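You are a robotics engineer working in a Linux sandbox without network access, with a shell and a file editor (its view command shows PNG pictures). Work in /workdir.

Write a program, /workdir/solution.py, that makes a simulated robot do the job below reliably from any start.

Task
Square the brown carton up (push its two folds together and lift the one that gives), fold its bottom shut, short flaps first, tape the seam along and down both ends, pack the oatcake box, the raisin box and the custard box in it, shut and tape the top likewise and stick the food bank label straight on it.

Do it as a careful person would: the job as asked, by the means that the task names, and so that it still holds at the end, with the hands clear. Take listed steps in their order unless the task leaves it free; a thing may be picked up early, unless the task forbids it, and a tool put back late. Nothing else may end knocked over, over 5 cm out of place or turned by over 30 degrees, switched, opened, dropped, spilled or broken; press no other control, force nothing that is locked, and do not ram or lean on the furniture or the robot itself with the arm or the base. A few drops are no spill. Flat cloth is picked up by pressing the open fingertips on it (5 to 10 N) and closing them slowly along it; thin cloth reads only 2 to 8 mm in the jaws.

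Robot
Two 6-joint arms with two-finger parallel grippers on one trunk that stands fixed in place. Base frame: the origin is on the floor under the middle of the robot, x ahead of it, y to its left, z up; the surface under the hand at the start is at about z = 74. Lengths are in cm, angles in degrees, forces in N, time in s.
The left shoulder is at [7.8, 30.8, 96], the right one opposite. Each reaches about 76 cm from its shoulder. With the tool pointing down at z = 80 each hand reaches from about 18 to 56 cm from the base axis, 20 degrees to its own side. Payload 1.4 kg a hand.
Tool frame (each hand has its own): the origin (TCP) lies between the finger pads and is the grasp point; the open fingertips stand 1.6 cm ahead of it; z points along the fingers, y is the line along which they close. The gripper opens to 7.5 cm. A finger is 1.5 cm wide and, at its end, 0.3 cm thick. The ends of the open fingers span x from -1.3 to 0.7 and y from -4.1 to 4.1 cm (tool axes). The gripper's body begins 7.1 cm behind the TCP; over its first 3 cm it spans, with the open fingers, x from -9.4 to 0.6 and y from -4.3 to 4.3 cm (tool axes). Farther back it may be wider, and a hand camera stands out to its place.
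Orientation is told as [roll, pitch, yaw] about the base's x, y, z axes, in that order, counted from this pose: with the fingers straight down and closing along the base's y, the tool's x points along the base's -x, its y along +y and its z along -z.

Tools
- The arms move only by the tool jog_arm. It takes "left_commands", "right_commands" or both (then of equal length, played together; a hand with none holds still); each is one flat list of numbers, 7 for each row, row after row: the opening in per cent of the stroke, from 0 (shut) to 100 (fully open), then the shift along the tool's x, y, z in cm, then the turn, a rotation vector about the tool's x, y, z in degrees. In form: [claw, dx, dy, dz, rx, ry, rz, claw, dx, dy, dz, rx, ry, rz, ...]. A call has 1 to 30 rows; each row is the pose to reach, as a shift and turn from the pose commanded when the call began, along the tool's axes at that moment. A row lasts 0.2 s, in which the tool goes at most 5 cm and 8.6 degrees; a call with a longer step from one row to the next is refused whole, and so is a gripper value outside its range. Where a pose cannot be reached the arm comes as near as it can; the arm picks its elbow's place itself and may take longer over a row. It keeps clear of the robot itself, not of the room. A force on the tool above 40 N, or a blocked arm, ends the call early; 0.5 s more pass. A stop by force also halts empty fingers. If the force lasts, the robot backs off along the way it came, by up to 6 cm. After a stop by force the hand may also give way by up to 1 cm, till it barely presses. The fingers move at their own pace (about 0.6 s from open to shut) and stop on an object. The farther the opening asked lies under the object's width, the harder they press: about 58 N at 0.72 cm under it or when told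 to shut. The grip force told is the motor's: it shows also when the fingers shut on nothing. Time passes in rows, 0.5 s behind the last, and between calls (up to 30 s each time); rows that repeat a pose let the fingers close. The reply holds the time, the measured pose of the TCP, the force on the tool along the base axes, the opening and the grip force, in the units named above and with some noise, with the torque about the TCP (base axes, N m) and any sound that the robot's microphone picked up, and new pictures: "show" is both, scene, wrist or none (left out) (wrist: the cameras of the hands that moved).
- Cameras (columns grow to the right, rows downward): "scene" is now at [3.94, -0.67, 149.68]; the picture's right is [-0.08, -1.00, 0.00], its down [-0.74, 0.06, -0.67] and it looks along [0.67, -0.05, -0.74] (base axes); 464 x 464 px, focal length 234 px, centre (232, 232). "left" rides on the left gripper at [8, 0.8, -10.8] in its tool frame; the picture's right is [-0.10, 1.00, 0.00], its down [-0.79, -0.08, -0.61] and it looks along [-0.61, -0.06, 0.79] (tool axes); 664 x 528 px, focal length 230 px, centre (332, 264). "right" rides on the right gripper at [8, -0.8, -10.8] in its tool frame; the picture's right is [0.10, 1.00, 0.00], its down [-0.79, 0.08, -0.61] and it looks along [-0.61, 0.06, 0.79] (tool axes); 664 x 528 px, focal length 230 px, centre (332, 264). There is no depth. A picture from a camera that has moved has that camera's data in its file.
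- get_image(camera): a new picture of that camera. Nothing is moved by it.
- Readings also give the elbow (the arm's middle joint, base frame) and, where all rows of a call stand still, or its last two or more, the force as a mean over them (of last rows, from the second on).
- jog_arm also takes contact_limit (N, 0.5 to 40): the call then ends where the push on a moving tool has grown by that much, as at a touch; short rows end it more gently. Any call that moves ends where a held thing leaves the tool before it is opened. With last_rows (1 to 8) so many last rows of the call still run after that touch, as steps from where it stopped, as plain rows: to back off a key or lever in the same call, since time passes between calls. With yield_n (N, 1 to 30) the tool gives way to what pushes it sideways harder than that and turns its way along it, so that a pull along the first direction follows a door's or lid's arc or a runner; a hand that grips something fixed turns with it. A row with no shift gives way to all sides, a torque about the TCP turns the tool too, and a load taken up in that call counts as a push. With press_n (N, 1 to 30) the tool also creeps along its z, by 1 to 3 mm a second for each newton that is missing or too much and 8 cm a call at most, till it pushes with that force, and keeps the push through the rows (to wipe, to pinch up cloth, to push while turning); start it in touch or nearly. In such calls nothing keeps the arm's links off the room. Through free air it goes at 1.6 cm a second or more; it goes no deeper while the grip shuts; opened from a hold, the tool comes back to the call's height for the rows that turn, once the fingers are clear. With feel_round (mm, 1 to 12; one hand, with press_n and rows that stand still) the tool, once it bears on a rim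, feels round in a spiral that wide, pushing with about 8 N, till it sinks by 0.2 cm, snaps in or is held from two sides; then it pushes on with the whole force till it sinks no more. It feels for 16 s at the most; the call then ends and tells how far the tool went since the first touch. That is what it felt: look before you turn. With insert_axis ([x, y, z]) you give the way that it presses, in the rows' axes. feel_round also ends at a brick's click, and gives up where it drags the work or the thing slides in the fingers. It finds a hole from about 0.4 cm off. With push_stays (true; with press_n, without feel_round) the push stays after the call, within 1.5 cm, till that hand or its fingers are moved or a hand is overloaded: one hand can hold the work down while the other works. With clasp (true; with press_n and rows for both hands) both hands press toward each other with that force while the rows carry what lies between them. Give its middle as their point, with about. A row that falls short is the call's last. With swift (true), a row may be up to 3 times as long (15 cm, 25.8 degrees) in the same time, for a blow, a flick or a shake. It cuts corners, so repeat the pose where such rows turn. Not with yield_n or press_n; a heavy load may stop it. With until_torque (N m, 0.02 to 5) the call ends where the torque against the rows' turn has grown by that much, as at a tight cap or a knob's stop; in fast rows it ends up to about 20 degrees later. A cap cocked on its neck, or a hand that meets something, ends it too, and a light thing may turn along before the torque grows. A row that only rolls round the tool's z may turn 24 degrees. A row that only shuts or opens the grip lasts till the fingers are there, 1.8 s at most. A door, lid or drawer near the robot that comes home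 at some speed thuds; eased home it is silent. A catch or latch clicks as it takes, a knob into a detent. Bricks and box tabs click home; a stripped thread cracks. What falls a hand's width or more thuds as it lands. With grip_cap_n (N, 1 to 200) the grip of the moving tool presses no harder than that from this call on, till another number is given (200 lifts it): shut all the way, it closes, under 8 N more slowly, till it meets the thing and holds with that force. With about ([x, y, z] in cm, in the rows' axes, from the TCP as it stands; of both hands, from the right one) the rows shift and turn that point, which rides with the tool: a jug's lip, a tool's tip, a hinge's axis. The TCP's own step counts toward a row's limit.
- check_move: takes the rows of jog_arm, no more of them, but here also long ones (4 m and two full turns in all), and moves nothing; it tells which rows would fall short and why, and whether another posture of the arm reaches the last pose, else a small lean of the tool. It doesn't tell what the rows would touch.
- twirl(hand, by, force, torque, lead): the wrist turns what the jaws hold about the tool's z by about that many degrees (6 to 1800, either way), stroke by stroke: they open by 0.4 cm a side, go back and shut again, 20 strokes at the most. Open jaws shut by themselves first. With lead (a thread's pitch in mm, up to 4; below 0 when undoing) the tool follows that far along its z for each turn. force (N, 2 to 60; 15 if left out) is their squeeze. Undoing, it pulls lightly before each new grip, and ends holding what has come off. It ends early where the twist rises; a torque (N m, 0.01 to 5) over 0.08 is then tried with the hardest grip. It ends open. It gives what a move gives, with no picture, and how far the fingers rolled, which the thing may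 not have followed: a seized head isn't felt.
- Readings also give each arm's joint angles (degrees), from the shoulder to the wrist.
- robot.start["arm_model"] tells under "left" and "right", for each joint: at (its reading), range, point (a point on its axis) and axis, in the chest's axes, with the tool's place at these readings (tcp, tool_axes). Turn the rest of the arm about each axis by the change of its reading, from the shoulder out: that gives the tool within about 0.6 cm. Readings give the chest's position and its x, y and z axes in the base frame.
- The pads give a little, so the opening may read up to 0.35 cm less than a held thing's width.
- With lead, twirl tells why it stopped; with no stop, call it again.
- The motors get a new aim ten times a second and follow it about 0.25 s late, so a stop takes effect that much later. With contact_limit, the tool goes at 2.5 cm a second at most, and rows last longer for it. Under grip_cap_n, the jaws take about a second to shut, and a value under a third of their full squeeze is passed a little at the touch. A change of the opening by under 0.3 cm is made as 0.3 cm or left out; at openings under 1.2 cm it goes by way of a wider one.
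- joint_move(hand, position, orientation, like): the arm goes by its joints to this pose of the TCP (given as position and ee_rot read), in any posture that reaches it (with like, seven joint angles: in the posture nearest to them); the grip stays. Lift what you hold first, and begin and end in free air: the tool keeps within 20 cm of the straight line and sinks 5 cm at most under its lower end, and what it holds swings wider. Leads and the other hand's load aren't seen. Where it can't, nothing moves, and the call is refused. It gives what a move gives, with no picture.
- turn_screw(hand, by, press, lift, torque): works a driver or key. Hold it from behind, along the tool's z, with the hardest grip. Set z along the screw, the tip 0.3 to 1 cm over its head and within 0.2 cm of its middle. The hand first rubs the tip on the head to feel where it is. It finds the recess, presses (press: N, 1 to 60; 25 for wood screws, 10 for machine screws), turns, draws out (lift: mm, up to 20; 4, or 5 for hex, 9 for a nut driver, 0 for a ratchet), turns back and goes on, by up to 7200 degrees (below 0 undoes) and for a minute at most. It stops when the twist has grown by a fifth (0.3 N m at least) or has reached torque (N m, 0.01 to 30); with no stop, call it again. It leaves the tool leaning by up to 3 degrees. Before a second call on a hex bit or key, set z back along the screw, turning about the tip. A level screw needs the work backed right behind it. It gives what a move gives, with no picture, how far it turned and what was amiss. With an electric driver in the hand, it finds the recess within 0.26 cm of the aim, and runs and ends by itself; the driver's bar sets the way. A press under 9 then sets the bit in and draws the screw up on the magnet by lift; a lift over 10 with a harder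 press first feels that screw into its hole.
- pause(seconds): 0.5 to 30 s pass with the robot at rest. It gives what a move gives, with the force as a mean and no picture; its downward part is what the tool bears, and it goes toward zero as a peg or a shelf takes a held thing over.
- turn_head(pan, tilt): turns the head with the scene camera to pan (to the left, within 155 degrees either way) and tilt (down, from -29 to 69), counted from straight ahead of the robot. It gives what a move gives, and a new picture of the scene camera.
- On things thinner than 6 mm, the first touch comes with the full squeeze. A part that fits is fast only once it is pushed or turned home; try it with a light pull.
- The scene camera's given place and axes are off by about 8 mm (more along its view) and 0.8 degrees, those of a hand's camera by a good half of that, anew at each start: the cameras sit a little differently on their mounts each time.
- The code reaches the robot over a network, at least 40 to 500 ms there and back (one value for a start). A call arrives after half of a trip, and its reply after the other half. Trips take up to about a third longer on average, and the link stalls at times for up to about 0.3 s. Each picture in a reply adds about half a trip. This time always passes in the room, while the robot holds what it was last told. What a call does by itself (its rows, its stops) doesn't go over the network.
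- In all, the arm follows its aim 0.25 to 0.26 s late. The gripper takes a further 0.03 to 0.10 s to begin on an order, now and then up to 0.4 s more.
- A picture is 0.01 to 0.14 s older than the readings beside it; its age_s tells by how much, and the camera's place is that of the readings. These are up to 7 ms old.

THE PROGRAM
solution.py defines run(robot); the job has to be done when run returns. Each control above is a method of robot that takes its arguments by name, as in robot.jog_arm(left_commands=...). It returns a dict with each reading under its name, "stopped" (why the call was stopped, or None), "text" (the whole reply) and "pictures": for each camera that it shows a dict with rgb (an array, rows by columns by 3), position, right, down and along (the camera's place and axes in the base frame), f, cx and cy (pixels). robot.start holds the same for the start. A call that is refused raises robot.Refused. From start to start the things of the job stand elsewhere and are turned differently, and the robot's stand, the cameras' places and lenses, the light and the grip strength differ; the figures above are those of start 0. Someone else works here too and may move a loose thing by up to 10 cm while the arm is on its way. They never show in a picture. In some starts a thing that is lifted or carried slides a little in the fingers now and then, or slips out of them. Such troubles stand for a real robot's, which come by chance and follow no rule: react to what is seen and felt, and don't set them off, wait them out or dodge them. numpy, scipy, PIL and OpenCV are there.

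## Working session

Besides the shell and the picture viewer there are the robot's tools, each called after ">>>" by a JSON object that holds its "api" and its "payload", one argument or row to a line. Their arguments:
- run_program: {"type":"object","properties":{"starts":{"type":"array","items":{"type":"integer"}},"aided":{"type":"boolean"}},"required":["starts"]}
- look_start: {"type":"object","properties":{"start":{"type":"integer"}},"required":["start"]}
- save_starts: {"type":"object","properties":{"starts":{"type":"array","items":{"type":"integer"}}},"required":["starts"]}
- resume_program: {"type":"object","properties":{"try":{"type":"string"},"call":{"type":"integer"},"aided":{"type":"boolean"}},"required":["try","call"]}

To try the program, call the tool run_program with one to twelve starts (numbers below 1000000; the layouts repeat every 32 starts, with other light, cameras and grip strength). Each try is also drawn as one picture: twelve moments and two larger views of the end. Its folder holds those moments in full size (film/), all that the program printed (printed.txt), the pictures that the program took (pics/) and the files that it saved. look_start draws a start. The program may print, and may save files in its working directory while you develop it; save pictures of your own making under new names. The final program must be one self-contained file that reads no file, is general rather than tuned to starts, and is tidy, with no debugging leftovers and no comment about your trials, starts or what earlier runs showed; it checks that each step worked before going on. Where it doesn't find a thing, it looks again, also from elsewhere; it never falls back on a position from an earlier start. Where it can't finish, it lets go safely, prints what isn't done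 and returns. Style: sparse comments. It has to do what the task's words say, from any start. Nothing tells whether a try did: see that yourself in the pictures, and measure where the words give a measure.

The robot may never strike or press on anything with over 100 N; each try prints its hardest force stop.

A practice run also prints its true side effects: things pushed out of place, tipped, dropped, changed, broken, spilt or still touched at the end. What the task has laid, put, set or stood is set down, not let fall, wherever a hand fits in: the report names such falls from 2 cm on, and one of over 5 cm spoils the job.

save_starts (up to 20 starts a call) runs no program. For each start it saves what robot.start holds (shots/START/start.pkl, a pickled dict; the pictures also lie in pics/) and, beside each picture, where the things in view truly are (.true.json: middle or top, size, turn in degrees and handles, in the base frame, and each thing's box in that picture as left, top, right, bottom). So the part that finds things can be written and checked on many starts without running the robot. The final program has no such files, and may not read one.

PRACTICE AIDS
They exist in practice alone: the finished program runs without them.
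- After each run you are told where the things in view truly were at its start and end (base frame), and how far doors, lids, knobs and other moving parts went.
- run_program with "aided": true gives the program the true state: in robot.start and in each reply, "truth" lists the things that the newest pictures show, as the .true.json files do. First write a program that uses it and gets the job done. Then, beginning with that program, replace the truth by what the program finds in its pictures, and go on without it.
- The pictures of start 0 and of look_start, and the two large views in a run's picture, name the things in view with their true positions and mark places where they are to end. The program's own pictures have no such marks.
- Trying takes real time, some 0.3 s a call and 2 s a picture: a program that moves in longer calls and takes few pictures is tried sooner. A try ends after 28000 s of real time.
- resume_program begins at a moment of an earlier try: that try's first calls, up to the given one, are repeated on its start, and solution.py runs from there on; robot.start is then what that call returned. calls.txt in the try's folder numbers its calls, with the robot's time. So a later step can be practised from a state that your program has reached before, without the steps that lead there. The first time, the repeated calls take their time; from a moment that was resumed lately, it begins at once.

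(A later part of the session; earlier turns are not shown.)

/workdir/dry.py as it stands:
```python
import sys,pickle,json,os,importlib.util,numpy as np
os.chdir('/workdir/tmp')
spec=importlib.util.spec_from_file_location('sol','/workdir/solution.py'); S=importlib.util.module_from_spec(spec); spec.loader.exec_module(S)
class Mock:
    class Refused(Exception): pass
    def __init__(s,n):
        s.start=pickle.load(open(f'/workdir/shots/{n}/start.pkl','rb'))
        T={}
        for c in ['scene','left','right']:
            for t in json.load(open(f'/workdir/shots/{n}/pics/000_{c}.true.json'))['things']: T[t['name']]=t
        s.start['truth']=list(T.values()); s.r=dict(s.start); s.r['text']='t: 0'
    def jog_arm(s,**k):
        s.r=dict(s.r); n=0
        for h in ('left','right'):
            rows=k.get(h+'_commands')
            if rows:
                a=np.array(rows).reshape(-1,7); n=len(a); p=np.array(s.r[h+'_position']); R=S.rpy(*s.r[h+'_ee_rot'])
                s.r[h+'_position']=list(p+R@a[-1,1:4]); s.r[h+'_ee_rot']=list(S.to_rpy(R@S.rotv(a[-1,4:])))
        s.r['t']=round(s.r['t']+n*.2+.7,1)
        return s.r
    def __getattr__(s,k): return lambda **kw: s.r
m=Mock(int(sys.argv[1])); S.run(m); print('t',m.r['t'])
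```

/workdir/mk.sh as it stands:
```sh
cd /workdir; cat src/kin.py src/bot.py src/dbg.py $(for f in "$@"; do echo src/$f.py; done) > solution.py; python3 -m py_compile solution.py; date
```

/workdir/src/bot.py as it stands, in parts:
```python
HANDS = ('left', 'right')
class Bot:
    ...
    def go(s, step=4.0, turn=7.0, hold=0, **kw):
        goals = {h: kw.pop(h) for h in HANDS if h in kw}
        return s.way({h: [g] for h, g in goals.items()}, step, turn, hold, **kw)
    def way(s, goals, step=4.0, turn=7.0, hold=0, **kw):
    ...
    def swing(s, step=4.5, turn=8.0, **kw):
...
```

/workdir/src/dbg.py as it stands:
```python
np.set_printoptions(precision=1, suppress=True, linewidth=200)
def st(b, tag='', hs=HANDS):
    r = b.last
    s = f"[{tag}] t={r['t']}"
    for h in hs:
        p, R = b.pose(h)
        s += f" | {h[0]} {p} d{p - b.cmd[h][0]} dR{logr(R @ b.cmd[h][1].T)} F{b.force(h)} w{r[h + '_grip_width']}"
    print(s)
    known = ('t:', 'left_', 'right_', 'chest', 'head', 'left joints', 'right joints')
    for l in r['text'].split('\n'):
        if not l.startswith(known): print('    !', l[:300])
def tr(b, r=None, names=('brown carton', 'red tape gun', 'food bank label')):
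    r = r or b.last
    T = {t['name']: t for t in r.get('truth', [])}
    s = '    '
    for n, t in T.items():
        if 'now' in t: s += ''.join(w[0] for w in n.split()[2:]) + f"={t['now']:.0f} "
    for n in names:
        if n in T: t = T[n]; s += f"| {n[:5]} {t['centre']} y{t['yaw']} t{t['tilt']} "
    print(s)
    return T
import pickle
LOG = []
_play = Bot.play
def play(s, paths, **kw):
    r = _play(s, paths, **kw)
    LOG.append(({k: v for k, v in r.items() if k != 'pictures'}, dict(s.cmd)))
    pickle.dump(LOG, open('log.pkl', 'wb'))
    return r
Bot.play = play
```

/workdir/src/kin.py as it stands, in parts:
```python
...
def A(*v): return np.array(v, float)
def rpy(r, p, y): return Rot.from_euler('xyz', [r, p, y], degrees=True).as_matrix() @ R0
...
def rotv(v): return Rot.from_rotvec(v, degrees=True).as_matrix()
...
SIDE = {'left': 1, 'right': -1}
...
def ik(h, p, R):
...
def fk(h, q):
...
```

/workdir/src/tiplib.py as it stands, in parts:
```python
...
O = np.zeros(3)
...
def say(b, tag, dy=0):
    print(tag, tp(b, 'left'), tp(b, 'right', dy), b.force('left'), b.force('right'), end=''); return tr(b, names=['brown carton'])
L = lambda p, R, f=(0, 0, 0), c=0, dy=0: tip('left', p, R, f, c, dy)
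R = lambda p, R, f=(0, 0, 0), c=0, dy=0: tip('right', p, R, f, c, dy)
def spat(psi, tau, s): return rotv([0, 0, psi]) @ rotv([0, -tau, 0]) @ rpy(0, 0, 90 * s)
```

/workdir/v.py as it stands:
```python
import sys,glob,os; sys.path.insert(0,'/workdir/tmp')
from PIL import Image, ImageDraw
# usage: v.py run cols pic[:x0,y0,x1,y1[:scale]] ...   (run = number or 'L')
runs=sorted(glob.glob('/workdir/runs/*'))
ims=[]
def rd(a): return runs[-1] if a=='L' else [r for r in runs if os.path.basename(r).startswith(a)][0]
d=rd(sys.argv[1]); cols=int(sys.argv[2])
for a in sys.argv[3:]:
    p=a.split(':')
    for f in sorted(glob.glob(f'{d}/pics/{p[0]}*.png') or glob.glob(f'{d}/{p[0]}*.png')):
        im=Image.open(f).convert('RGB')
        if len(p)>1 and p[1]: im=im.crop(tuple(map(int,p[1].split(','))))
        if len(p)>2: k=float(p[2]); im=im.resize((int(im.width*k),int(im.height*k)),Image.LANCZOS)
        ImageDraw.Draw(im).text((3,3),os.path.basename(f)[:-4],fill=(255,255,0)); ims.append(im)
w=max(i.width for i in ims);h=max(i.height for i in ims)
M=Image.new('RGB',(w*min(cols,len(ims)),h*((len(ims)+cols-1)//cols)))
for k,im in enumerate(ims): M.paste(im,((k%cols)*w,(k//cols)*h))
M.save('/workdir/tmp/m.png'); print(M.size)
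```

>>> {"api": "run_program", "payload": {
  "starts": [3],
  "aided": true
}}

```text
start 3: the program ran to its end; ended at 21 s after 9 calls; force stops 1, the hardest at 40 N; side effects: none; picture: runs/019_start3/film.png
truly, at the start (base frame, cm): brown carton middle [47.0, -7.5, 74.2], turned -90.0 degrees; oatcake box middle [34.4, 17.0, 76.0], turned 64.0 degrees; brown carton inside top [42.5, -7.5, 81.8], turned -90.0 degrees; raisin box middle [47.7, 17.2, 75.8], turned 84.0 degrees; custard box middle [58.7, 15.9, 76.1], turned -134.0 degrees; food bank label middle [69.0, 5.0, 81.5], turned -90.0 degrees; brown carton front bottom flap middle [38.1, -7.5, 74.2], turned to 0.0 degrees (shut 90.0, open 0.0); brown carton back bottom flap middle [38.1, -22.5, 75.1], turned to 0.0 degrees (shut 90.0, open 0.0); brown carton left bottom flap middle [38.5, -4.0, 74.8], turned to 0.0 degrees (shut 90.0, open 0.0); brown carton back wall middle [47.0, -22.5, 75.1], turned to 178.0 degrees (shut 90.0, open 0.0); brown carton left wall middle [47.0, -4.0, 74.8], turned to 2.0 degrees (shut 90.0, open 0.0); brown carton front top flap middle [55.9, -7.5, 74.2], turned to 0.0 degrees (shut 90.0, open 0.0); brown carton left top flap middle [55.5, -4.0, 74.8], turned to 0.0 degrees (shut 90.0, open 0.0); brown carton back top flap middle [55.9, -22.5, 75.1], turned to 0.0 degrees (shut 90.0, open 0.0); red tape gun middle [53.4, -44.6, 76.9], turned 10.0 degrees
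truly, at the end (base frame, cm): brown carton middle [49.5, -5.3, 74.2], turned -83.0 degrees; oatcake box middle [34.4, 17.0, 76.0], turned 64.0 degrees; brown carton inside top [45.1, -5.9, 81.9], turned -83.0 degrees; raisin box middle [47.7, 17.2, 75.8], turned 84.0 degrees; custard box middle [58.7, 15.9, 76.1], turned -134.0 degrees; food bank label middle [69.0, 5.0, 81.5], turned -90.0 degrees; brown carton left wall middle [49.0, -1.8, 74.8], turned to 2.0 degrees (shut 90.0, open 0.0); brown carton left bottom flap middle [40.6, -2.9, 74.8], turned to 0.1 degrees (shut 90.0, open 0.0); brown carton front bottom flap middle [40.7, -6.4, 74.2], turned to -0.1 degrees (shut 90.0, open 0.0); brown carton left top flap middle [57.5, -0.7, 74.8], turned to 0.1 degrees (shut 90.0, open 0.0); brown carton back wall middle [51.4, -20.2, 75.1], turned to 178.0 degrees (shut 90.0, open 0.0); brown carton back bottom flap middle [42.6, -21.3, 75.1], turned to -0.3 degrees (shut 90.0, open 0.0); brown carton right bottom flap middle [43.4, -24.7, 74.5], turned to 0.4 degrees (shut 90.0, open 0.0); brown carton back top flap middle [60.2, -19.0, 75.1], turned to 0.2 degrees (shut 90.0, open 0.0); red tape gun middle [53.4, -44.6, 76.9], turned 10.0 degrees; label feeder middle [71.6, 5.0, 77.7], turned -90.0 degrees
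truly, parts that move: brown carton front bottom flap turns from 90 (shut) to 0 (open) degrees: 0 at the start, -0.1 to 0 on the way, -0.1 at the end; brown carton back bottom flap turns from 90 (shut) to 0 (open) degrees: 0 at the start, -7.7 to 0 on the way, -0.3 at the end; brown carton left bottom flap turns from 90 (shut) to 0 (open) degrees: 0 at the start, 0 to 0.1 on the way, 0.1 at the end; brown carton back wall turns from 90 (shut) to 0 (open) degrees: 178 at the start, 178 to 178 on the way, 178 at the end; brown carton left wall turns from 90 (shut) to 0 (open) degrees: 2 at the start, 2 to 2 on the way, 2 at the end; brown carton front top flap turns from 90 (shut) to 0 (open) degrees: 0 at the start, 0 to 0 on the way, 0 at the end; brown carton left top flap turns from 90 (shut) to 0 (open) degrees: 0 at the start, 0 to 0.1 on the way, 0.1 at the end; brown carton back top flap turns from 90 (shut) to 0 (open) degrees: 0 at the start, 0 to 0.2 on the way, 0.2 at the end
down [ 40.1 -14.8  74.8] [ 27.  -45.6  74.3] [ 0.2 -1.3 18.8] [-2.4 -0.6  7. ]    lw=2 lbf=0 fbf=0 ltf=0 rbf=-0 bbf=0 bw=178 rw=2 btf=0 | brown [47.0, -7.5, 74.2] y-90.0 t0 
STOP stopped in row 6 (right hand): the force on the tool passed its limit at 40 N (the readings are from after the stop); the commanded pose is now the measured one []
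push [ 40.7 -15.3  75.1] [ 28.6 -44.5  74.3] [ 2.7 -0.8  0.7] [-0.7  0.1 -0.6]    lw=2 lbf=0 fbf=0 rbf=-0 ltf=0 bbf=0 rw=2 bw=178 btf=0 | brown [47.1, -7.6, 74.2] y-90.0 t0 
lift [ 41.  -14.9  75.1] [ 31.9 -41.1  74.9] [ 1.4 -0.3  0.6] [ 0.6 -3.8 -3.1]    lw=2 lbf=0 fbf=0 rbf=1 bbf=-3 ltf=0 bw=178 btf=0 | brown [48.4, -5.5, 74.2] y-88.0 t0 
lift [ 41.1 -14.9  75.4] [ 32.4 -41.1  76.3] [1.3 1.1 4.1] [-1.7 -2.3 -4.1]    lw=2 lbf=0 fbf=0 rbf=1 bbf=-6 ltf=0 bw=178 btf=0 | brown [48.5, -5.4, 74.5] y-87.0 t2 
lift [ 41.5 -14.7  75.9] [ 34.3 -41.1  78.2] [-0.4  1.4  3.9] [-1.8 -3.  -4.9]    lw=2 fbf=0 lbf=0 rbf=1 bbf=-7 ltf=0 bw=178 btf=0 | brown [49.1, -5.1, 75.0] y-84.0 t4 
lift [ 42.4 -14.8  76.3] [ 37.5 -41.4  79.9] [1.2 2.5 5.4] [-3.3 -2.3 -0.9]    lw=2 fbf=0 lbf=0 rbf=1 bbf=-8 ltf=0 bw=178 btf=0 | brown [49.9, -4.8, 75.5] y-79.0 t7 
free [ 41.4 -15.3  76.2] [ 28.7 -45.7  83.2] [0.1 0.8 0.5] [ 0.7  1.3 -1.6]    lw=2 lbf=0 fbf=-0 ltf=0 bw=178 bbf=-0 rbf=0 btf=0 | brown [49.5, -5.3, 74.2] y-83.0 t0
```

```bash
cd /workdir && python3 v.py L 2 $(ls runs/019*/pics | grep right.png | sed -n '2,5p' | sed 's/.png//')
```

```text
(1328, 1056)
```

View /workdir/tmp/m.png

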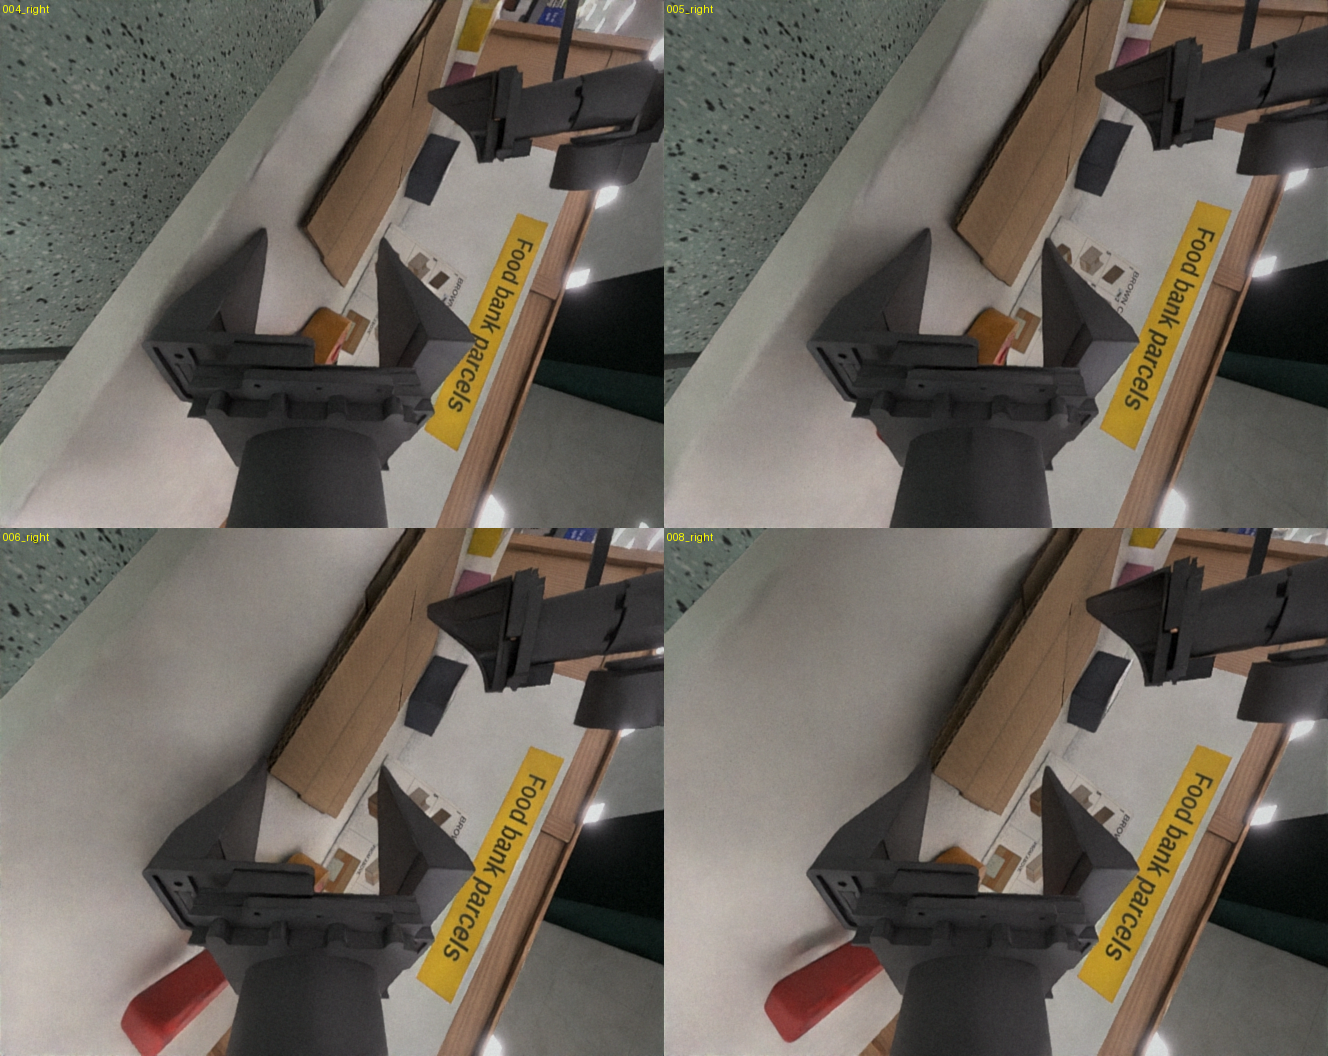

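```bash
cd /workdir && cat > src/exp3.py <<'E'
def run(robot):
    b = Bot(robot)
    O[:] = 5, 10, 0
    RL, RR = rpy(0, -20, -45), spat(30, 48, -1)
    dy = -3.9
    S = lambda p, f=(0, 0, 0), Q=RR: R(p, Q, f, 100, dy)
    b.swing(left=L((40, -15, 80), RL), right=S((28, -42, 82)))
    b.go(left=L((40, -15, 74), RL), right=S((28, -42, 73.7)), step=1.5, hold=1)
    b.go(left=L((40, -15, 75), RL, (0, 0, -20)), right=S((28, -42, 74.0)), step=1.5, hold=1); say(b, 'down', dy)
    b.go(right=S((32, -40, 74.1)), step=0.7, hold=1, show='wrist'); say(b, 'push', dy)
    for x, z in ((33, 76), (34, 78), (36, 80), (39, 81), (42, 80)):
        b.go(right=S((x, -39, z)), step=0.6, hold=1, show='wrist' if z == 80 else 'none'); say(b, 'lift', dy)
    b.way(dict(right=[S((30, -41, 81)), S((27, -46, 84))]), hold=1, show='scene'); say(b, 'free', dy)
    robot.pause(seconds=5); b.last = robot.get_image(camera='scene'); tr(b)
E
sh mk.sh tiplib exp3; python3 dry.py 3 | grep -E "UNREACH|^t "
```

```text
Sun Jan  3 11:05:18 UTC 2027
t 21.2
```

>>> {"api": "run_program", "payload": {
  "starts": [3],
  "aided": true
}}

```text
start 3: the program ran to its end; ended at 29 s after 12 calls; force stops 1, the hardest at 40 N; side effects: none; picture: runs/020_start3/film.png
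truly, at the start (base frame, cm): brown carton middle [47.0, -7.5, 74.2], turned -90.0 degrees; oatcake box middle [34.4, 17.0, 76.0], turned 64.0 degrees; brown carton inside top [42.5, -7.5, 81.8], turned -90.0 degrees; raisin box middle [47.7, 17.2, 75.8], turned 84.0 degrees; custard box middle [58.7, 15.9, 76.1], turned -134.0 degrees; food bank label middle [69.0, 5.0, 81.5], turned -90.0 degrees; brown carton front bottom flap middle [38.1, -7.5, 74.2], turned to 0.0 degrees (shut 90.0, open 0.0); brown carton back bottom flap middle [38.1, -22.5, 75.1], turned to 0.0 degrees (shut 90.0, open 0.0); brown carton left bottom flap middle [38.5, -4.0, 74.8], turned to 0.0 degrees (shut 90.0, open 0.0); brown carton back wall middle [47.0, -22.5, 75.1], turned to 178.0 degrees (shut 90.0, open 0.0); brown carton left wall middle [47.0, -4.0, 74.8], turned to 2.0 degrees (shut 90.0, open 0.0); brown carton front top flap middle [55.9, -7.5, 74.2], turned to 0.0 degrees (shut 90.0, open 0.0); brown carton left top flap middle [55.5, -4.0, 74.8], turned to 0.0 degrees (shut 90.0, open 0.0); brown carton back top flap middle [55.9, -22.5, 75.1], turned to 0.0 degrees (shut 90.0, open 0.0); red tape gun middle [53.4, -44.6, 76.9], turned 10.0 degrees
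truly, at the end (base frame, cm): brown carton middle [47.8, -7.1, 74.2], turned -86.0 degrees; oatcake box middle [34.4, 17.0, 76.0], turned 64.0 degrees; brown carton inside top [43.3, -7.4, 81.8], turned -86.0 degrees; raisin box middle [47.7, 17.2, 75.8], turned 84.0 degrees; custard box middle [58.7, 15.9, 76.1], turned -134.0 degrees; food bank label middle [69.0, 5.0, 81.5], turned -90.0 degrees; brown carton left wall middle [47.5, -3.6, 74.8], turned to 2.0 degrees (shut 90.0, open 0.0); brown carton left bottom flap middle [39.0, -4.2, 74.8], turned to 0.0 degrees (shut 90.0, open 0.0); brown carton front bottom flap middle [38.9, -7.8, 74.2], turned to 0.0 degrees (shut 90.0, open 0.0); brown carton left top flap middle [56.0, -3.0, 74.8], turned to 0.0 degrees (shut 90.0, open 0.0); brown carton front top flap middle [56.6, -6.5, 74.2], turned to 0.1 degrees (shut 90.0, open 0.0); brown carton back wall middle [48.8, -22.1, 75.1], turned to 178.0 degrees (shut 90.0, open 0.0); brown carton right bottom flap middle [40.6, -26.2, 74.4], turned to -0.1 degrees (shut 90.0, open 0.0); brown carton back bottom flap middle [40.0, -22.7, 75.1], turned to 0.0 degrees (shut 90.0, open 0.0); brown carton back top flap middle [57.7, -21.4, 75.1], turned to 0.0 degrees (shut 90.0, open 0.0); red tape gun middle [53.4, -44.6, 76.9], turned 10.0 degrees
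truly, parts that move: brown carton front bottom flap turns from 90 (shut) to 0 (open) degrees: 0 at the start, 0 to 0 on the way, 0 at the end; brown carton back bottom flap turns from 90 (shut) to 0 (open) degrees: 0 at the start, 0 to 0.3 on the way, 0 at the end; brown carton left bottom flap turns from 90 (shut) to 0 (open) degrees: 0 at the start, 0 to 0 on the way, 0 at the end; brown carton back wall turns from 90 (shut) to 0 (open) degrees: 178 at the start, 178 to 178 on the way, 178 at the end; brown carton left wall turns from 90 (shut) to 0 (open) degrees: 2 at the start, 2 to 2 on the way, 2 at the end; brown carton front top flap turns from 90 (shut) to 0 (open) degrees: 0 at the start, 0 to 0.1 on the way, 0.1 at the end; brown carton left top flap turns from 90 (shut) to 0 (open) degrees: 0 at the start, 0 to 0 on the way, 0 at the end; brown carton back top flap turns from 90 (shut) to 0 (open) degrees: 0 at the start, 0 to 0 on the way, 0 at the end
down [ 40.1 -14.8  74.8] [ 28.2 -42.2  73.9] [ 0.2 -1.5 19.3] [ 0.9 -0.5  0.6]    lw=2 lbf=0 fbf=0 bbf=0 ltf=0 ftf=0 bw=178 btf=0 | brown [47.0, -7.5, 74.2] y-90.0 t0 
STOP stopped in row 8 (right hand): the force on the tool passed its limit at 40 N (the readings are from after the stop); the commanded pose is now the measured one []
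push [ 40.8 -15.3  75.1] [ 30.  -40.4  73.8] [ 1.9 -1.6  0.8] [-0.8  1.2  0.1]    lw=2 rbf=-0 lbf=0 fbf=0 bbf=0 ltf=0 ftf=0 bw=178 btf=0 | brown [47.2, -7.5, 74.2] y-89.0 t0 
lift [ 40.8 -15.3  75.1] [ 32.5 -38.8  75.6] [ 0.3 -1.2  0.6] [-1.4 -0.2 -3.3]    lw=2 rbf=-0 lbf=0 fbf=0 bbf=0 ltf=0 ftf=0 bw=178 btf=0 | brown [47.8, -7.1, 74.2] y-86.0 t0 
lift [ 40.8 -15.3  75.1] [ 33.7 -38.8  77.5] [ 0.5 -1.   0.2] [-0.5 -0.8 -2.7]    lw=2 lbf=0 fbf=0 rbf=-0 bbf=0 ltf=0 ftf=0 bw=178 btf=0 | brown [47.8, -7.1, 74.2] y-86.0 t0 
lift [ 40.8 -15.3  75.1] [ 35.7 -38.8  79.5] [ 1.  -0.7  0.8] [-0.2  0.  -2.2]    lw=2 lbf=0 fbf=0 bbf=0 ltf=0 ftf=0 bw=178 btf=0 | brown [47.8, -7.1, 74.2] y-86.0 t0 
lift [ 40.8 -15.3  75.1] [ 38.9 -39.   81.2] [ 1.1 -1.1  0.3] [-2.8  0.5  0.9]    lw=2 lbf=0 fbf=0 ltf=0 ftf=0 bbf=0 bw=178 btf=0 | brown [47.8, -7.1, 74.2] y-86.0 t0 
lift [ 40.8 -15.3  75.1] [ 41.8 -38.9  80.2] [ 0.6 -1.4 -0.5] [-2.   0.1  0.8]    lw=2 lbf=0 fbf=0 bw=178 ltf=0 ftf=0 bbf=0 btf=0 | brown [47.8, -7.1, 74.2] y-86.0 t0 
free [ 40.8 -15.3  75.1] [ 26.7 -45.7  83.4] [ 0.9 -0.3 -0.2] [ 1.7  1.  -1.9]    lw=2 lbf=0 fbf=0 ltf=0 ftf=0 bw=178 bbf=0 btf=0 | brown [47.8, -7.1, 74.2] y-86.0 t0 
    lw=2 lbf=0 fbf=0 ltf=0 ftf=0 bw=178 bbf=0 btf=0 | brown [47.8, -7.1, 74.2] y-86.0 t0 | red t [53.4, -44.6, 76.9] y10.0 t0 | food  [69.0, 5.0, 81.5] y-90.0 t0
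```

```bash
cd /workdir && python3 - <<'E'
from PIL import Image
a=Image.open('runs/015_start13/pics/009_left.png').crop((420,225,650,285)).resize((1380,360),Image.LANCZOS)
b=Image.open('runs/016_start13/pics/019_left.png').crop((490,60,660,240)).resize((680,720),Image.LANCZOS)
c=Image.open('runs/018_start3/pics/004_right.png').crop((200,110,400,230)).resize((700,420),Image.LANCZOS)
d=Image.open('runs/019_start3/pics/006_right.png').crop((255,210,355,295)).resize((350,297),Image.LANCZOS)
M=Image.new('RGB',(1380,1080)); M.paste(a,(0,0)); M.paste(b,(0,360)); M.paste(c,(680,360)); M.paste(d,(680,780)); M.save('tmp/m.png')
E
```

```text
(no output)
```

View /workdir/tmp/m.png

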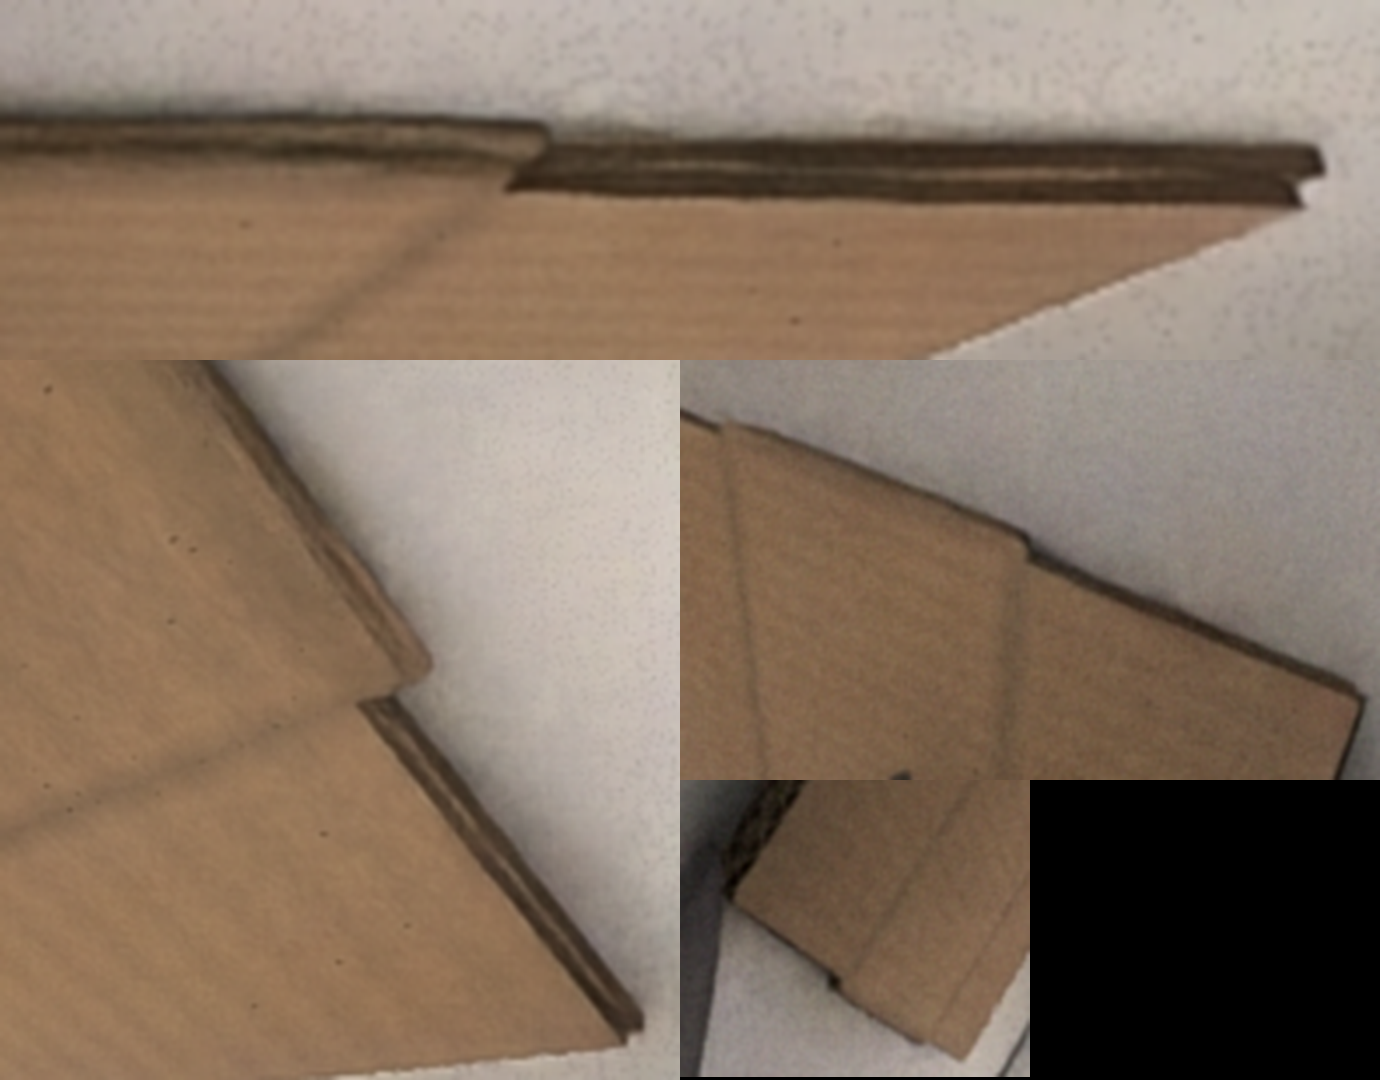

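```bash
cd /workdir && cat > src/exp6.py <<'E'
def run(robot):
    b = Bot(robot)
    rng = np.random.default_rng(1)
    for k in range(8):
        g = {}
        for h in HANDS:
            while True:
                p = A(rng.uniform(28, 52), SIDE[h] * rng.uniform(14, 40), rng.uniform(92, 104)); R = rotv([rng.uniform(-35, 35), rng.uniform(-55, 0), 0]) @ rpy(0, 0, rng.uniform(-80, 80))
                if ik(h, p, R)[1] > 12: break
            g[h] = (p, R, 0)
        b.swing(**g)
        for s in (5, 1.5, 0.6, 0.6, 0):
            g = {h: (*fk(h, ik(h, *b.cmd[h])[0] + rng.choice([-1, 1], 6) * s * rng.uniform(0.6, 1, 6))[:2], 0) for h in HANDS}
            b.go(step=1, **g)
E
sh mk.sh exp6;  python3 dry.py 3 | grep -E "UNREACH|^t "
```

```text
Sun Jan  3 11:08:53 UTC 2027
t 70.0
```

>>> {"api": "run_program", "payload": {
  "starts": [3,45]
}}

```text
start 3: the program ran to its end; ended at 75 s after 48 calls; force stops 0; side effects: none; picture: runs/021_start3/film.png
truly, at the start (base frame, cm): brown carton middle [47.0, -7.5, 74.2], turned -90.0 degrees; oatcake box middle [34.4, 17.0, 76.0], turned 64.0 degrees; brown carton inside top [42.5, -7.5, 81.8], turned -90.0 degrees; raisin box middle [47.7, 17.2, 75.8], turned 84.0 degrees; custard box middle [58.7, 15.9, 76.1], turned -134.0 degrees; food bank label middle [69.0, 5.0, 81.5], turned -90.0 degrees; brown carton front bottom flap middle [38.1, -7.5, 74.2], turned to 0.0 degrees (shut 90.0, open 0.0); brown carton back bottom flap middle [38.1, -22.5, 75.1], turned to 0.0 degrees (shut 90.0, open 0.0); brown carton left bottom flap middle [38.5, -4.0, 74.8], turned to 0.0 degrees (shut 90.0, open 0.0); brown carton back wall middle [47.0, -22.5, 75.1], turned to 178.0 degrees (shut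 90.0, open 0.0); brown carton left wall middle [47.0, -4.0, 74.8], turned to 2.0 degrees (shut 90.0, open 0.0); brown carton front top flap middle [55.9, -7.5, 74.2], turned to 0.0 degrees (shut 90.0, open 0.0); brown carton left top flap middle [55.5, -4.0, 74.8], turned to 0.0 degrees (shut 90.0, open 0.0); brown carton back top flap middle [55.9, -22.5, 75.1], turned to 0.0 degrees (shut 90.0, open 0.0); red tape gun middle [53.4, -44.6, 76.9], turned 10.0 degrees
truly, at the end (base frame, cm): brown carton middle [47.0, -7.5, 74.2], turned -90.0 degrees; oatcake box middle [34.4, 17.0, 76.0], turned 64.0 degrees; brown carton inside top [42.5, -7.5, 81.8], turned -90.0 degrees; raisin box middle [47.7, 17.2, 75.8], turned 84.0 degrees; custard box middle [58.7, 15.9, 76.1], turned -134.0 degrees; food bank label middle [69.0, 5.0, 81.5], turned -90.0 degrees; brown carton back wall middle [47.0, -22.5, 75.1], turned to 178.0 degrees (shut 90.0, open 0.0); brown carton back bottom flap middle [38.1, -22.5, 75.1], turned to 0.0 degrees (shut 90.0, open 0.0); brown carton back top flap middle [55.9, -22.5, 75.1], turned to 0.0 degrees (shut 90.0, open 0.0); brown carton front bottom flap middle [38.1, -7.5, 74.2], turned to 0.0 degrees (shut 90.0, open 0.0); brown carton left wall middle [47.0, -4.0, 74.8], turned to 2.0 degrees (shut 90.0, open 0.0); brown carton left bottom flap middle [38.5, -4.0, 74.8], turned to 0.0 degrees (shut 90.0, open 0.0); brown carton front top flap middle [55.9, -7.5, 74.2], turned to 0.0 degrees (shut 90.0, open 0.0); brown carton left top flap middle [55.5, -4.0, 74.8], turned to 0.0 degrees (shut 90.0, open 0.0); red tape gun middle [53.4, -44.6, 76.9], turned 10.0 degrees; label feeder middle [71.6, 5.0, 77.7], turned -90.0 degrees
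truly, parts that move: brown carton front bottom flap turns from 90 (shut) to 0 (open) degrees: 0 at the start, 0 to 0 on the way, 0 at the end; brown carton back bottom flap turns from 90 (shut) to 0 (open) degrees: 0 at the start, 0 to 0 on the way, 0 at the end; brown carton left bottom flap turns from 90 (shut) to 0 (open) degrees: 0 at the start, 0 to 0 on the way, 0 at the end; brown carton back wall turns from 90 (shut) to 0 (open) degrees: 178 at the start, 178 to 178 on the way, 178 at the end; brown carton left wall turns from 90 (shut) to 0 (open) degrees: 2 at the start, 2 to 2 on the way, 2 at the end; brown carton front top flap turns from 90 (shut) to 0 (open) degrees: 0 at the start, 0 to 0 on the way, 0 at the end; brown carton left top flap turns from 90 (shut) to 0 (open) degrees: 0 at the start, 0 to 0 on the way, 0 at the end; brown carton back top flap turns from 90 (shut) to 0 (open) degrees: 0 at the start, 0 to 0 on the way, 0 at the end

start 45: the program ran to its end; ended at 65 s after 48 calls; force stops 0; side effects: none; picture: runs/021_start45/film.png
truly, at the start (base frame, cm): brown carton middle [42.0, -17.5, 74.2], turned -90.0 degrees; oatcake box middle [28.8, 11.6, 76.0], turned -104.0 degrees; brown carton inside top [37.5, -17.5, 81.8], turned -90.0 degrees; raisin box middle [41.0, 5.0, 75.8], turned -94.0 degrees; custard box middle [51.6, 9.0, 76.1], turned 53.0 degrees; food bank label middle [64.0, -5.0, 81.5], turned -90.0 degrees; brown carton left bottom flap middle [33.5, -14.0, 74.8], turned to 0.0 degrees (shut 90.0, open 0.0); brown carton front bottom flap middle [33.1, -17.5, 74.2], turned to 0.0 degrees (shut 90.0, open 0.0); brown carton left wall middle [42.0, -14.0, 74.8], turned to 2.0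 degrees (shut 90.0, open 0.0); brown carton back bottom flap middle [33.1, -32.5, 75.1], turned to 0.0 degrees (shut 90.0, open 0.0); brown carton back wall middle [42.0, -32.5, 75.1], turned to 178.0 degrees (shut 90.0, open 0.0); brown carton left top flap middle [50.5, -14.0, 74.8], turned to 0.0 degrees (shut 90.0, open 0.0); brown carton front top flap middle [50.9, -17.5, 74.2], turned to 0.0 degrees (shut 90.0, open 0.0); brown carton back top flap middle [50.9, -32.5, 75.1], turned to 0.0 degrees (shut 90.0, open 0.0)
truly, at the end (base frame, cm): brown carton middle [42.0, -17.5, 74.2], turned -90.0 degrees; oatcake box middle [28.8, 11.6, 76.0], turned -104.0 degrees; brown carton inside top [37.5, -17.5, 81.8], turned -90.0 degrees; raisin box middle [41.0, 5.0, 75.8], turned -94.0 degrees; custard box middle [51.6, 9.0, 76.1], turned 53.0 degrees; food bank label middle [64.0, -5.0, 81.5], turned -90.0 degrees; brown carton left wall middle [42.0, -14.0, 74.8], turned to 2.0 degrees (shut 90.0, open 0.0); brown carton left top flap middle [50.5, -14.0, 74.8], turned to 0.0 degrees (shut 90.0, open 0.0); brown carton front top flap middle [50.9, -17.5, 74.2], turned to 0.0 degrees (shut 90.0, open 0.0); brown carton left bottom flap middle [33.5, -14.0, 74.8], turned to 0.0 degrees (shut 90.0, open 0.0); brown carton front bottom flap middle [33.1, -17.5, 74.2], turned to 0.0 degrees (shut 90.0, open 0.0); brown carton back wall middle [42.0, -32.5, 75.1], turned to 178.0 degrees (shut 90.0, open 0.0); brown carton back top flap middle [50.9, -32.5, 75.1], turned to 0.0 degrees (shut 90.0, open 0.0); brown carton back bottom flap middle [33.1, -32.5, 75.1], turned to 0.0 degrees (shut 90.0, open 0.0); label feeder middle [66.6, -5.0, 77.7], turned -90.0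 degrees; red tape gun middle [48.4, -54.6, 76.9], turned 10.0 degrees
truly, parts that move: brown carton left bottom flap turns from 90 (shut) to 0 (open) degrees: 0 at the start, 0 to 0 on the way, 0 at the end; brown carton front bottom flap turns from 90 (shut) to 0 (open) degrees: 0 at the start, 0 to 0 on the way, 0 at the end; brown carton left wall turns from 90 (shut) to 0 (open) degrees: 2 at the start, 2 to 2 on the way, 2 at the end; brown carton back bottom flap turns from 90 (shut) to 0 (open) degrees: 0 at the start, 0 to 0 on the way, 0 at the end; brown carton back wall turns from 90 (shut) to 0 (open) degrees: 178 at the start, 178 to 178 on the way, 178 at the end; brown carton left top flap turns from 90 (shut) to 0 (open) degrees: 0 at the start, 0 to 0 on the way, 0 at the end; brown carton front top flap turns from 90 (shut) to 0 (open) degrees: 0 at the start, 0 to 0 on the way, 0 at the end; brown carton back top flap turns from 90 (shut) to 0 (open) degrees: 0 at the start, 0 to 0 on the way, 0 at the end
```

```bash
cd /workdir && cat > tmp/fr.py <<'E'
import pickle,sys
sys.path.insert(0,'src')
from kin import *
import matplotlib
matplotlib.use('Agg')
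import matplotlib.pyplot as plt
E
python3 -c "import matplotlib" 2>&1; cat > tmp/fr.py <<'E'
import pickle,sys
sys.path.insert(0,'src')
from kin import *
np.set_printoptions(precision=2,suppress=True,linewidth=200)
for run in ('021_start3','021_start45'):
  L=pickle.load(open(f'runs/{run}/log.pkl','rb'))
  for h in ('left','right'):
    qc=np.array([ik(h,*c[h])[0] for r,c in L]); qm=np.array([A(*r[h+'_joint angles'])[[0,1,3,4,5,6]] for r,c in L])
    qp=np.array([ik(h,A(*r[h+'_position']),rpy(*r[h+'_ee_rot']))[0] for r,c in L])
    e=qp-qc; d=np.diff(qc,axis=0,prepend=qc[:1])
    big=np.arange(len(L))%6==1
    print(run,h,'ik-vs-read',(qp-qm).mean(0),(qp-qm).std(0))
    for j in range(6):
        u=big&(d[:,j]>0); v=big&(d[:,j]<0)
        print('  j',j+1,'up',e[u,j],'down',e[v,j])
    if h=='left' and run=='021_start3':
        for i in range(12): print(d[i],e[i],L[i][0]['left_force'])
E
python3 tmp/fr.py
```

```text
Traceback (most recent call last):
  File "<string>", line 1, in <module>
    import matplotlib
ModuleNotFoundError: No module named 'matplotlib'
021_start3 left ik-vs-read [-0.08  0.16 -0.06 -0.13 -0.02 -0.08] [0.09 0.09 0.1  0.09 0.05 0.11]
  j 1 up [-0.34 -0.45 -0.49 -0.24 -0.34] down [0.17 0.46 0.41]
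  j 2 up [-0.82 -0.2 ] down [0.5  0.36 0.71 0.58 0.41 0.69]
  j 3 up [-0.43 -0.56 -0.15 -0.38 -0.67] down [1.04 0.8  0.77]
  j 4 up [-1.   -0.64 -0.55 -0.62 -0.61 -0.41] down [0.45 0.5 ]
  j 5 up [-0.51 -0.58 -0.62] down [0.29 0.86 0.67 0.43 0.35]
  j 6 up [-0.51 -0.39 -0.12 -0.25 -0.74 -0.35] down [0.16 0.29]
[0. 0. 0. 0. 0. 0.] [ 0.18  0.56 -0.52  0.59 -0.51  0.51] [5.1, -1.4, 1.1]
[ 3.56 -3.97  4.96 -4.92 -4.45  4.08] [-0.34  0.5  -0.43  0.45  0.29 -0.51] [0.1, 0.7, -0.3]
[-0.94 -1.28  1.41  1.26  1.06 -1.4 ] [ 0.29  0.49 -0.34 -0.44 -0.18  0.38] [0.2, -0.9, -0.6]
[-0.57 -0.57 -0.47 -0.43 -0.36  0.51] [ 0.18  0.5   0.1  -0.05  0.09 -0.14] [0.9, -0.2, -1.2]
[-0.37  0.52  0.58 -0.56  0.57  0.52] [ 0.31  0.06 -0.46  0.17 -0.07 -0.22] [-1.0, -0.6, -0.3]
[ 0.  0.  0. -0.  0. -0.] [ 0.14 -0.02 -0.41  0.18 -0.11 -0.27] [0.5, -1.0, 0.5]
[ -4.95  26.9  -29.67   3.33 -55.07  70.41] [ 0.15 -0.76  0.93 -0.25  0.36 -0.59] [-4.1, -0.4, -0.4]
[-3.73  3.9  -3.74  3.22  3.41  3.57] [ 0.17 -0.82  1.04 -1.   -0.51 -0.39] [-5.5, -1.7, 0.4]
[ 1.19  1.03 -0.98  1.2   1.37 -1.08] [-0.26 -0.82  0.86 -0.87 -0.37  0.35] [-4.0, -0.4, 0.0]
[ 0.56 -0.45  0.59 -0.51  0.53 -0.49] [-0.4  -0.37  0.16 -0.08 -0.68  0.15] [1.2, 2.1, 0.0]
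[-0.48 -0.59  0.43  0.54 -0.47 -0.41] [-0.05  0.17 -0.15 -0.73 -0.18  0.35] [2.6, 0.4, 0.5]
[0. 0. 0. 0. 0. 0.] [-0.05  0.17 -0.15 -0.73 -0.18  0.35] [2.8, -0.3, 0.6]
021_start3 right ik-vs-read [-0.07  0.13 -0.01 -0.19 -0.02 -0.1 ] [0.09 0.1  0.07 0.08 0.06 0.13]
  j 1 up [-0.09 -0.42 -0.04 -0.28 -0.22] down [0.23 0.21 0.4 ]
  j 2 up [-0.05 -0.21 -0.42 -0.51] down [0.45 0.78 0.57 0.87]
  j 3 up [-0.58 -0.4  -0.57 -0.54 -0.49 -0.57] down [0.62 0.93]
  j 4 up [-0.36 -0.52 -0.71] down [0.63 0.65 0.64 0.59 0.71]
  j 5 up [-0.22 -0.53 -0.4  -0.34 -0.61] down [0.48 0.54 0.54]
  j 6 up [-0.46 -0.04 -0.29 -0.07 -0.25 -0.52 -0.51] down [0.33]
021_start45 left ik-vs-read [-0.06  0.14 -0.05 -0.15 -0.02 -0.07] [0.09 0.09 0.11 0.09 0.06 0.11]
  j 1 up [-0.54 -0.47 -0.64 -0.28 -0.4 ] down [0.31 0.32 0.37]
  j 2 up [-0.61 -0.2 ] down [0.74 0.31 0.97 0.94 0.23 1.01]
  j 3 up [-0.88 -0.32 -0.21 -0.45 -0.37] down [0.53 0.66 0.47]
  j 4 up [-0.53 -0.65 -0.72 -0.67 -0.48 -0.5 ] down [1.29 0.62]
  j 5 up [-0.8  -0.74 -0.47] down [0.51 0.76 0.5  0.53 0.58]
  j 6 up [-0.29 -0.5  -0.61 -0.25 -0.51 -0.19] down [0.42 0.18]
021_start45 right ik-vs-read [-0.08  0.13 -0.01 -0.19 -0.02 -0.1 ] [0.09 0.12 0.09 0.1  0.05 0.13]
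  j 1 up [-0.39 -0.27 -0.35 -0.46 -0.19] down [0.23 0.14 0.32]
  j 2 up [-0.25 -0.48 -0.16 -0.31] down [0.59 0.57 0.36 0.83]
  j 3 up [-0.7   0.27 -0.32 -0.36 -0.63 -0.39] down [0.88 0.88]
  j 4 up [-0.89 -0.62 -0.82] down [0.87 0.24 0.16 0.35 0.73]
  j 5 up [-0.51 -0.52 -0.42 -0.76 -0.73] down [0.33 0.67 0.77]
  j 6 up [-0.69 -0.32 -0.27 -0.34 -0.19 -0.46 -0.24] down [0.38]
```

```bash
cd /workdir && for r in 008 009 010 011 012 013; do echo "== $r"; sed -n '/^def run/,$p' runs/${r}_start13/solution.py | grep -E "RL|RR" | head -2 | cut -c1-170; grep -E "STOP" runs/${r}_start13/printed.txt | cut -c1-200 | head -2; tail -4 runs/${r}_start13/printed.txt | cut -c1-170; done
```

```text
== 008
    RL, RR = rotv([-20, 0, 0]) @ rpy(0, -15, 0), rotv([15, 0, 0]) @ rpy(0, -20, 0)
    b.swing(left=tip('left', (x, yl + 2, 84), RL), right=tip('right', (x, yr - 1.5, 84), RR))
STOP stopped in row 3 (left hand): the force on the tool passed its limit at 40 N (the readings are from after the stop); the commanded pose is now the measured one []
    ! stops so far: 1, the hardest at 40 N
    ! stopped in row 3 (left hand): the force on the tool passed its limit at 40 N (the readings are from after the stop); the commanded pose is now the measured one
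    lw=2 bw=178 lbf=0 ltf=0 bbf=0 btf=0 fbf=0 ftf=-0 | brown [42.5, -18.0, 74.2] y-88.0 t0 
[41.1 -6.2 74.5] [ 43.5 -43.4  76.5] [-17.8 -13.4   2.7] [ 12.4 -22.8  -3. ]
== 009
    RL, RR = rotv([-20, 0, 0]) @ rpy(0, -15, 0), rotv([5, 0, 0]) @ rpy(0, -20, 0)
    b.swing(left=tip('left', (x, yl + 2, 84), RL), right=tip('right', (x, yr - 1.5, 84), RR))
STOP None ['left hand out of reach, approached as far as the arm can: row 5 (row 5: the arm would meet the other arm; short by 1.5 cm and 1.0 degrees)', 'right hand out of reach, approached as far as 
STOP stopped in row 1 (left hand): the arm was blocked (hand on the other arm); the commanded pose is now the measured one ['left hand out of reach, approached as far as the arm can: row 1 (row 1: the
STOP stopped in row 1 (left hand): the arm was blocked (hand on the other arm); the commanded pose is now the measured one []
27 76 [44.8 -3.  75.3] [ 42.8 -14.   75.9] [0.2 1.3 1.3] [0.5 0.3 0.4]    lw=2 fbf=0 lbf=0 ltf=0 ftf=0 bw=178 bbf=0 btf=0 | brown [43.1, -10.9, 74.2] y-102.0 t0 
STOP None ['left hand out of reach, approached as far as the arm can: row 6 (row 6: the arm would meet the other arm; short by 1.4 cm and 2.0 degrees)', 'right hand out o
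27 79 [44.2 -3.9 75.9] [ 41.6 -13.6  76.8] [ 2.5 13.4  0.6] [ -2. -16.  -5.]    lw=2 fbf=0 lbf=0 ltf=0 ftf=0 bw=178 bbf=0 btf=0 | brown [43.1, -10.9, 74.2] y-102.0 t0 
== 010
0 -1 [42.3 -0.4 77.5] [ 42.5 -40.8  74. ] [-7.   7.  18.3] [-0.8 -4.5  6.3]
5 -1 [43.1 -3.9 75.4] [ 42.5 -39.7  74. ] [-1.   0.9  2.3] [-2.3 -1.8  5. ]
12 -0.7 [ 43.4 -11.9  77.1] [ 41.2 -33.4  73.9] [-4.3  3.6  0.6] [ 0.8 -1.   2.2]
lost
== 011
STOP stopped in row 3 (left hand): the arm was blocked (hand on something outside); the commanded pose is now the measured one []
    lw=2 lbf=0 ltf=0 fbf=0 ftf=0 bw=178 btf=0 bbf=0 | brown [42.5, -11.4, 74.2] y-95.0 t0 
0 -1 [44.4 -2.  75. ] [ 42.5 -37.1  73.9] [-2.4  6.4 10.6] [-1.3 -5.4  4.5]
6 -1 [44.2 -5.5 75.4] [ 42.7 -35.5  74. ] [-2.7  5.   7.3] [ 0.2 -6.2  0.4]
lost
== 012
STOP stopped in row 4 (left hand): the arm was blocked (hand on something outside); the commanded pose is now the measured one []
21 1.5 [42.  -6.3 74.3] [ 41.9 -41.3  75.7] [-10.1  31.6   3.6] [  0.7 -20.8  -1.7]    lw=2 lbf=0 ltf=0 bw=178 fbf=0 bbf=0 ftf=0 btf=0 | brown [42.2, -16.3, 74.6] y-90.0 
STOP stopped in row 4 (left hand): the arm was blocked (hand on something outside); the commanded pose is now the measured one []
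26 2.5 [41.3 -4.8 74.7] [ 42.9 -42.7  76.6] [-3.6  5.   0.4] [ 1.1 -0.1 -0.5]    lw=2 lbf=0 bw=178 ltf=0 fbf=-0 bbf=0 btf=0 ftf=-0 | brown [42.3, -16.6, 74.2] y-90.0 t0 
lost
== 013
    RL, RR = rpy(0, -15, -45), rotv([0, -40, 0]) @ rpy(0, 0, 80)
    b.swing(left=L((42, -12, 82), RL), right=R((28, -36, 82), RR))
STOP None ['right hand out of reach, approached as far as the arm can: row 13 (row 13: joint 3 at its end (1 is at the shoulder); short by 0.4 cm and 2.0 degrees)']
STOP None ['right hand out of reach, approached as far as the arm can: row 1 (row 1: joint 3 at its end (1 is at the shoulder); short by 1.1 cm and 0.0 degrees)']
(-35, 84) [ 31.  -24.4  74.3] [ 42.1 -35.7  82.7] [-2.8  3.  12.7] [ 3.1 -3.9 -1.8]    bbf=1 rbf=-0 fbf=1 rw=2 bw=178 lbf=-1 btf=1 lw=2 ftf=-0 | brown [42.3, -10.6, 76.6]
(-28, 86) [ 31.  -24.4  74.3] [ 41.2 -27.9  84.8] [-3.2  2.  13.2] [ 1.2 -0.2 -1.1]    bbf=-1 rbf=-0 fbf=1 bw=178 rw=2 lbf=-1 btf=1 lw=2 ftf=-0 ltf=0 | brown [42.3, -10.6
(-20, 85) [ 31.  -24.4  74.3] [ 41.1 -19.7  84. ] [-3.1  1.5 11.4] [ 2.  -1.6 -0.6]    bbf=-1 rbf=-0 bw=178 fbf=1 rw=2 lbf=-1 lw=2 btf=1 ftf=-0 ltf=0 | brown [42.3, -10.6
back [ 31.  -24.4  74.3] [ 41.7 -39.5  87.3] [-3.1  1.5 12.6] [-3.8  2.1 -0.3]    bbf=-1 rbf=-0 fbf=1 bw=178 lbf=-1 lw=2 btf=1 ftf=-0 ltf=0 | brown [42.3, -10.6, 76.6] y-
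```

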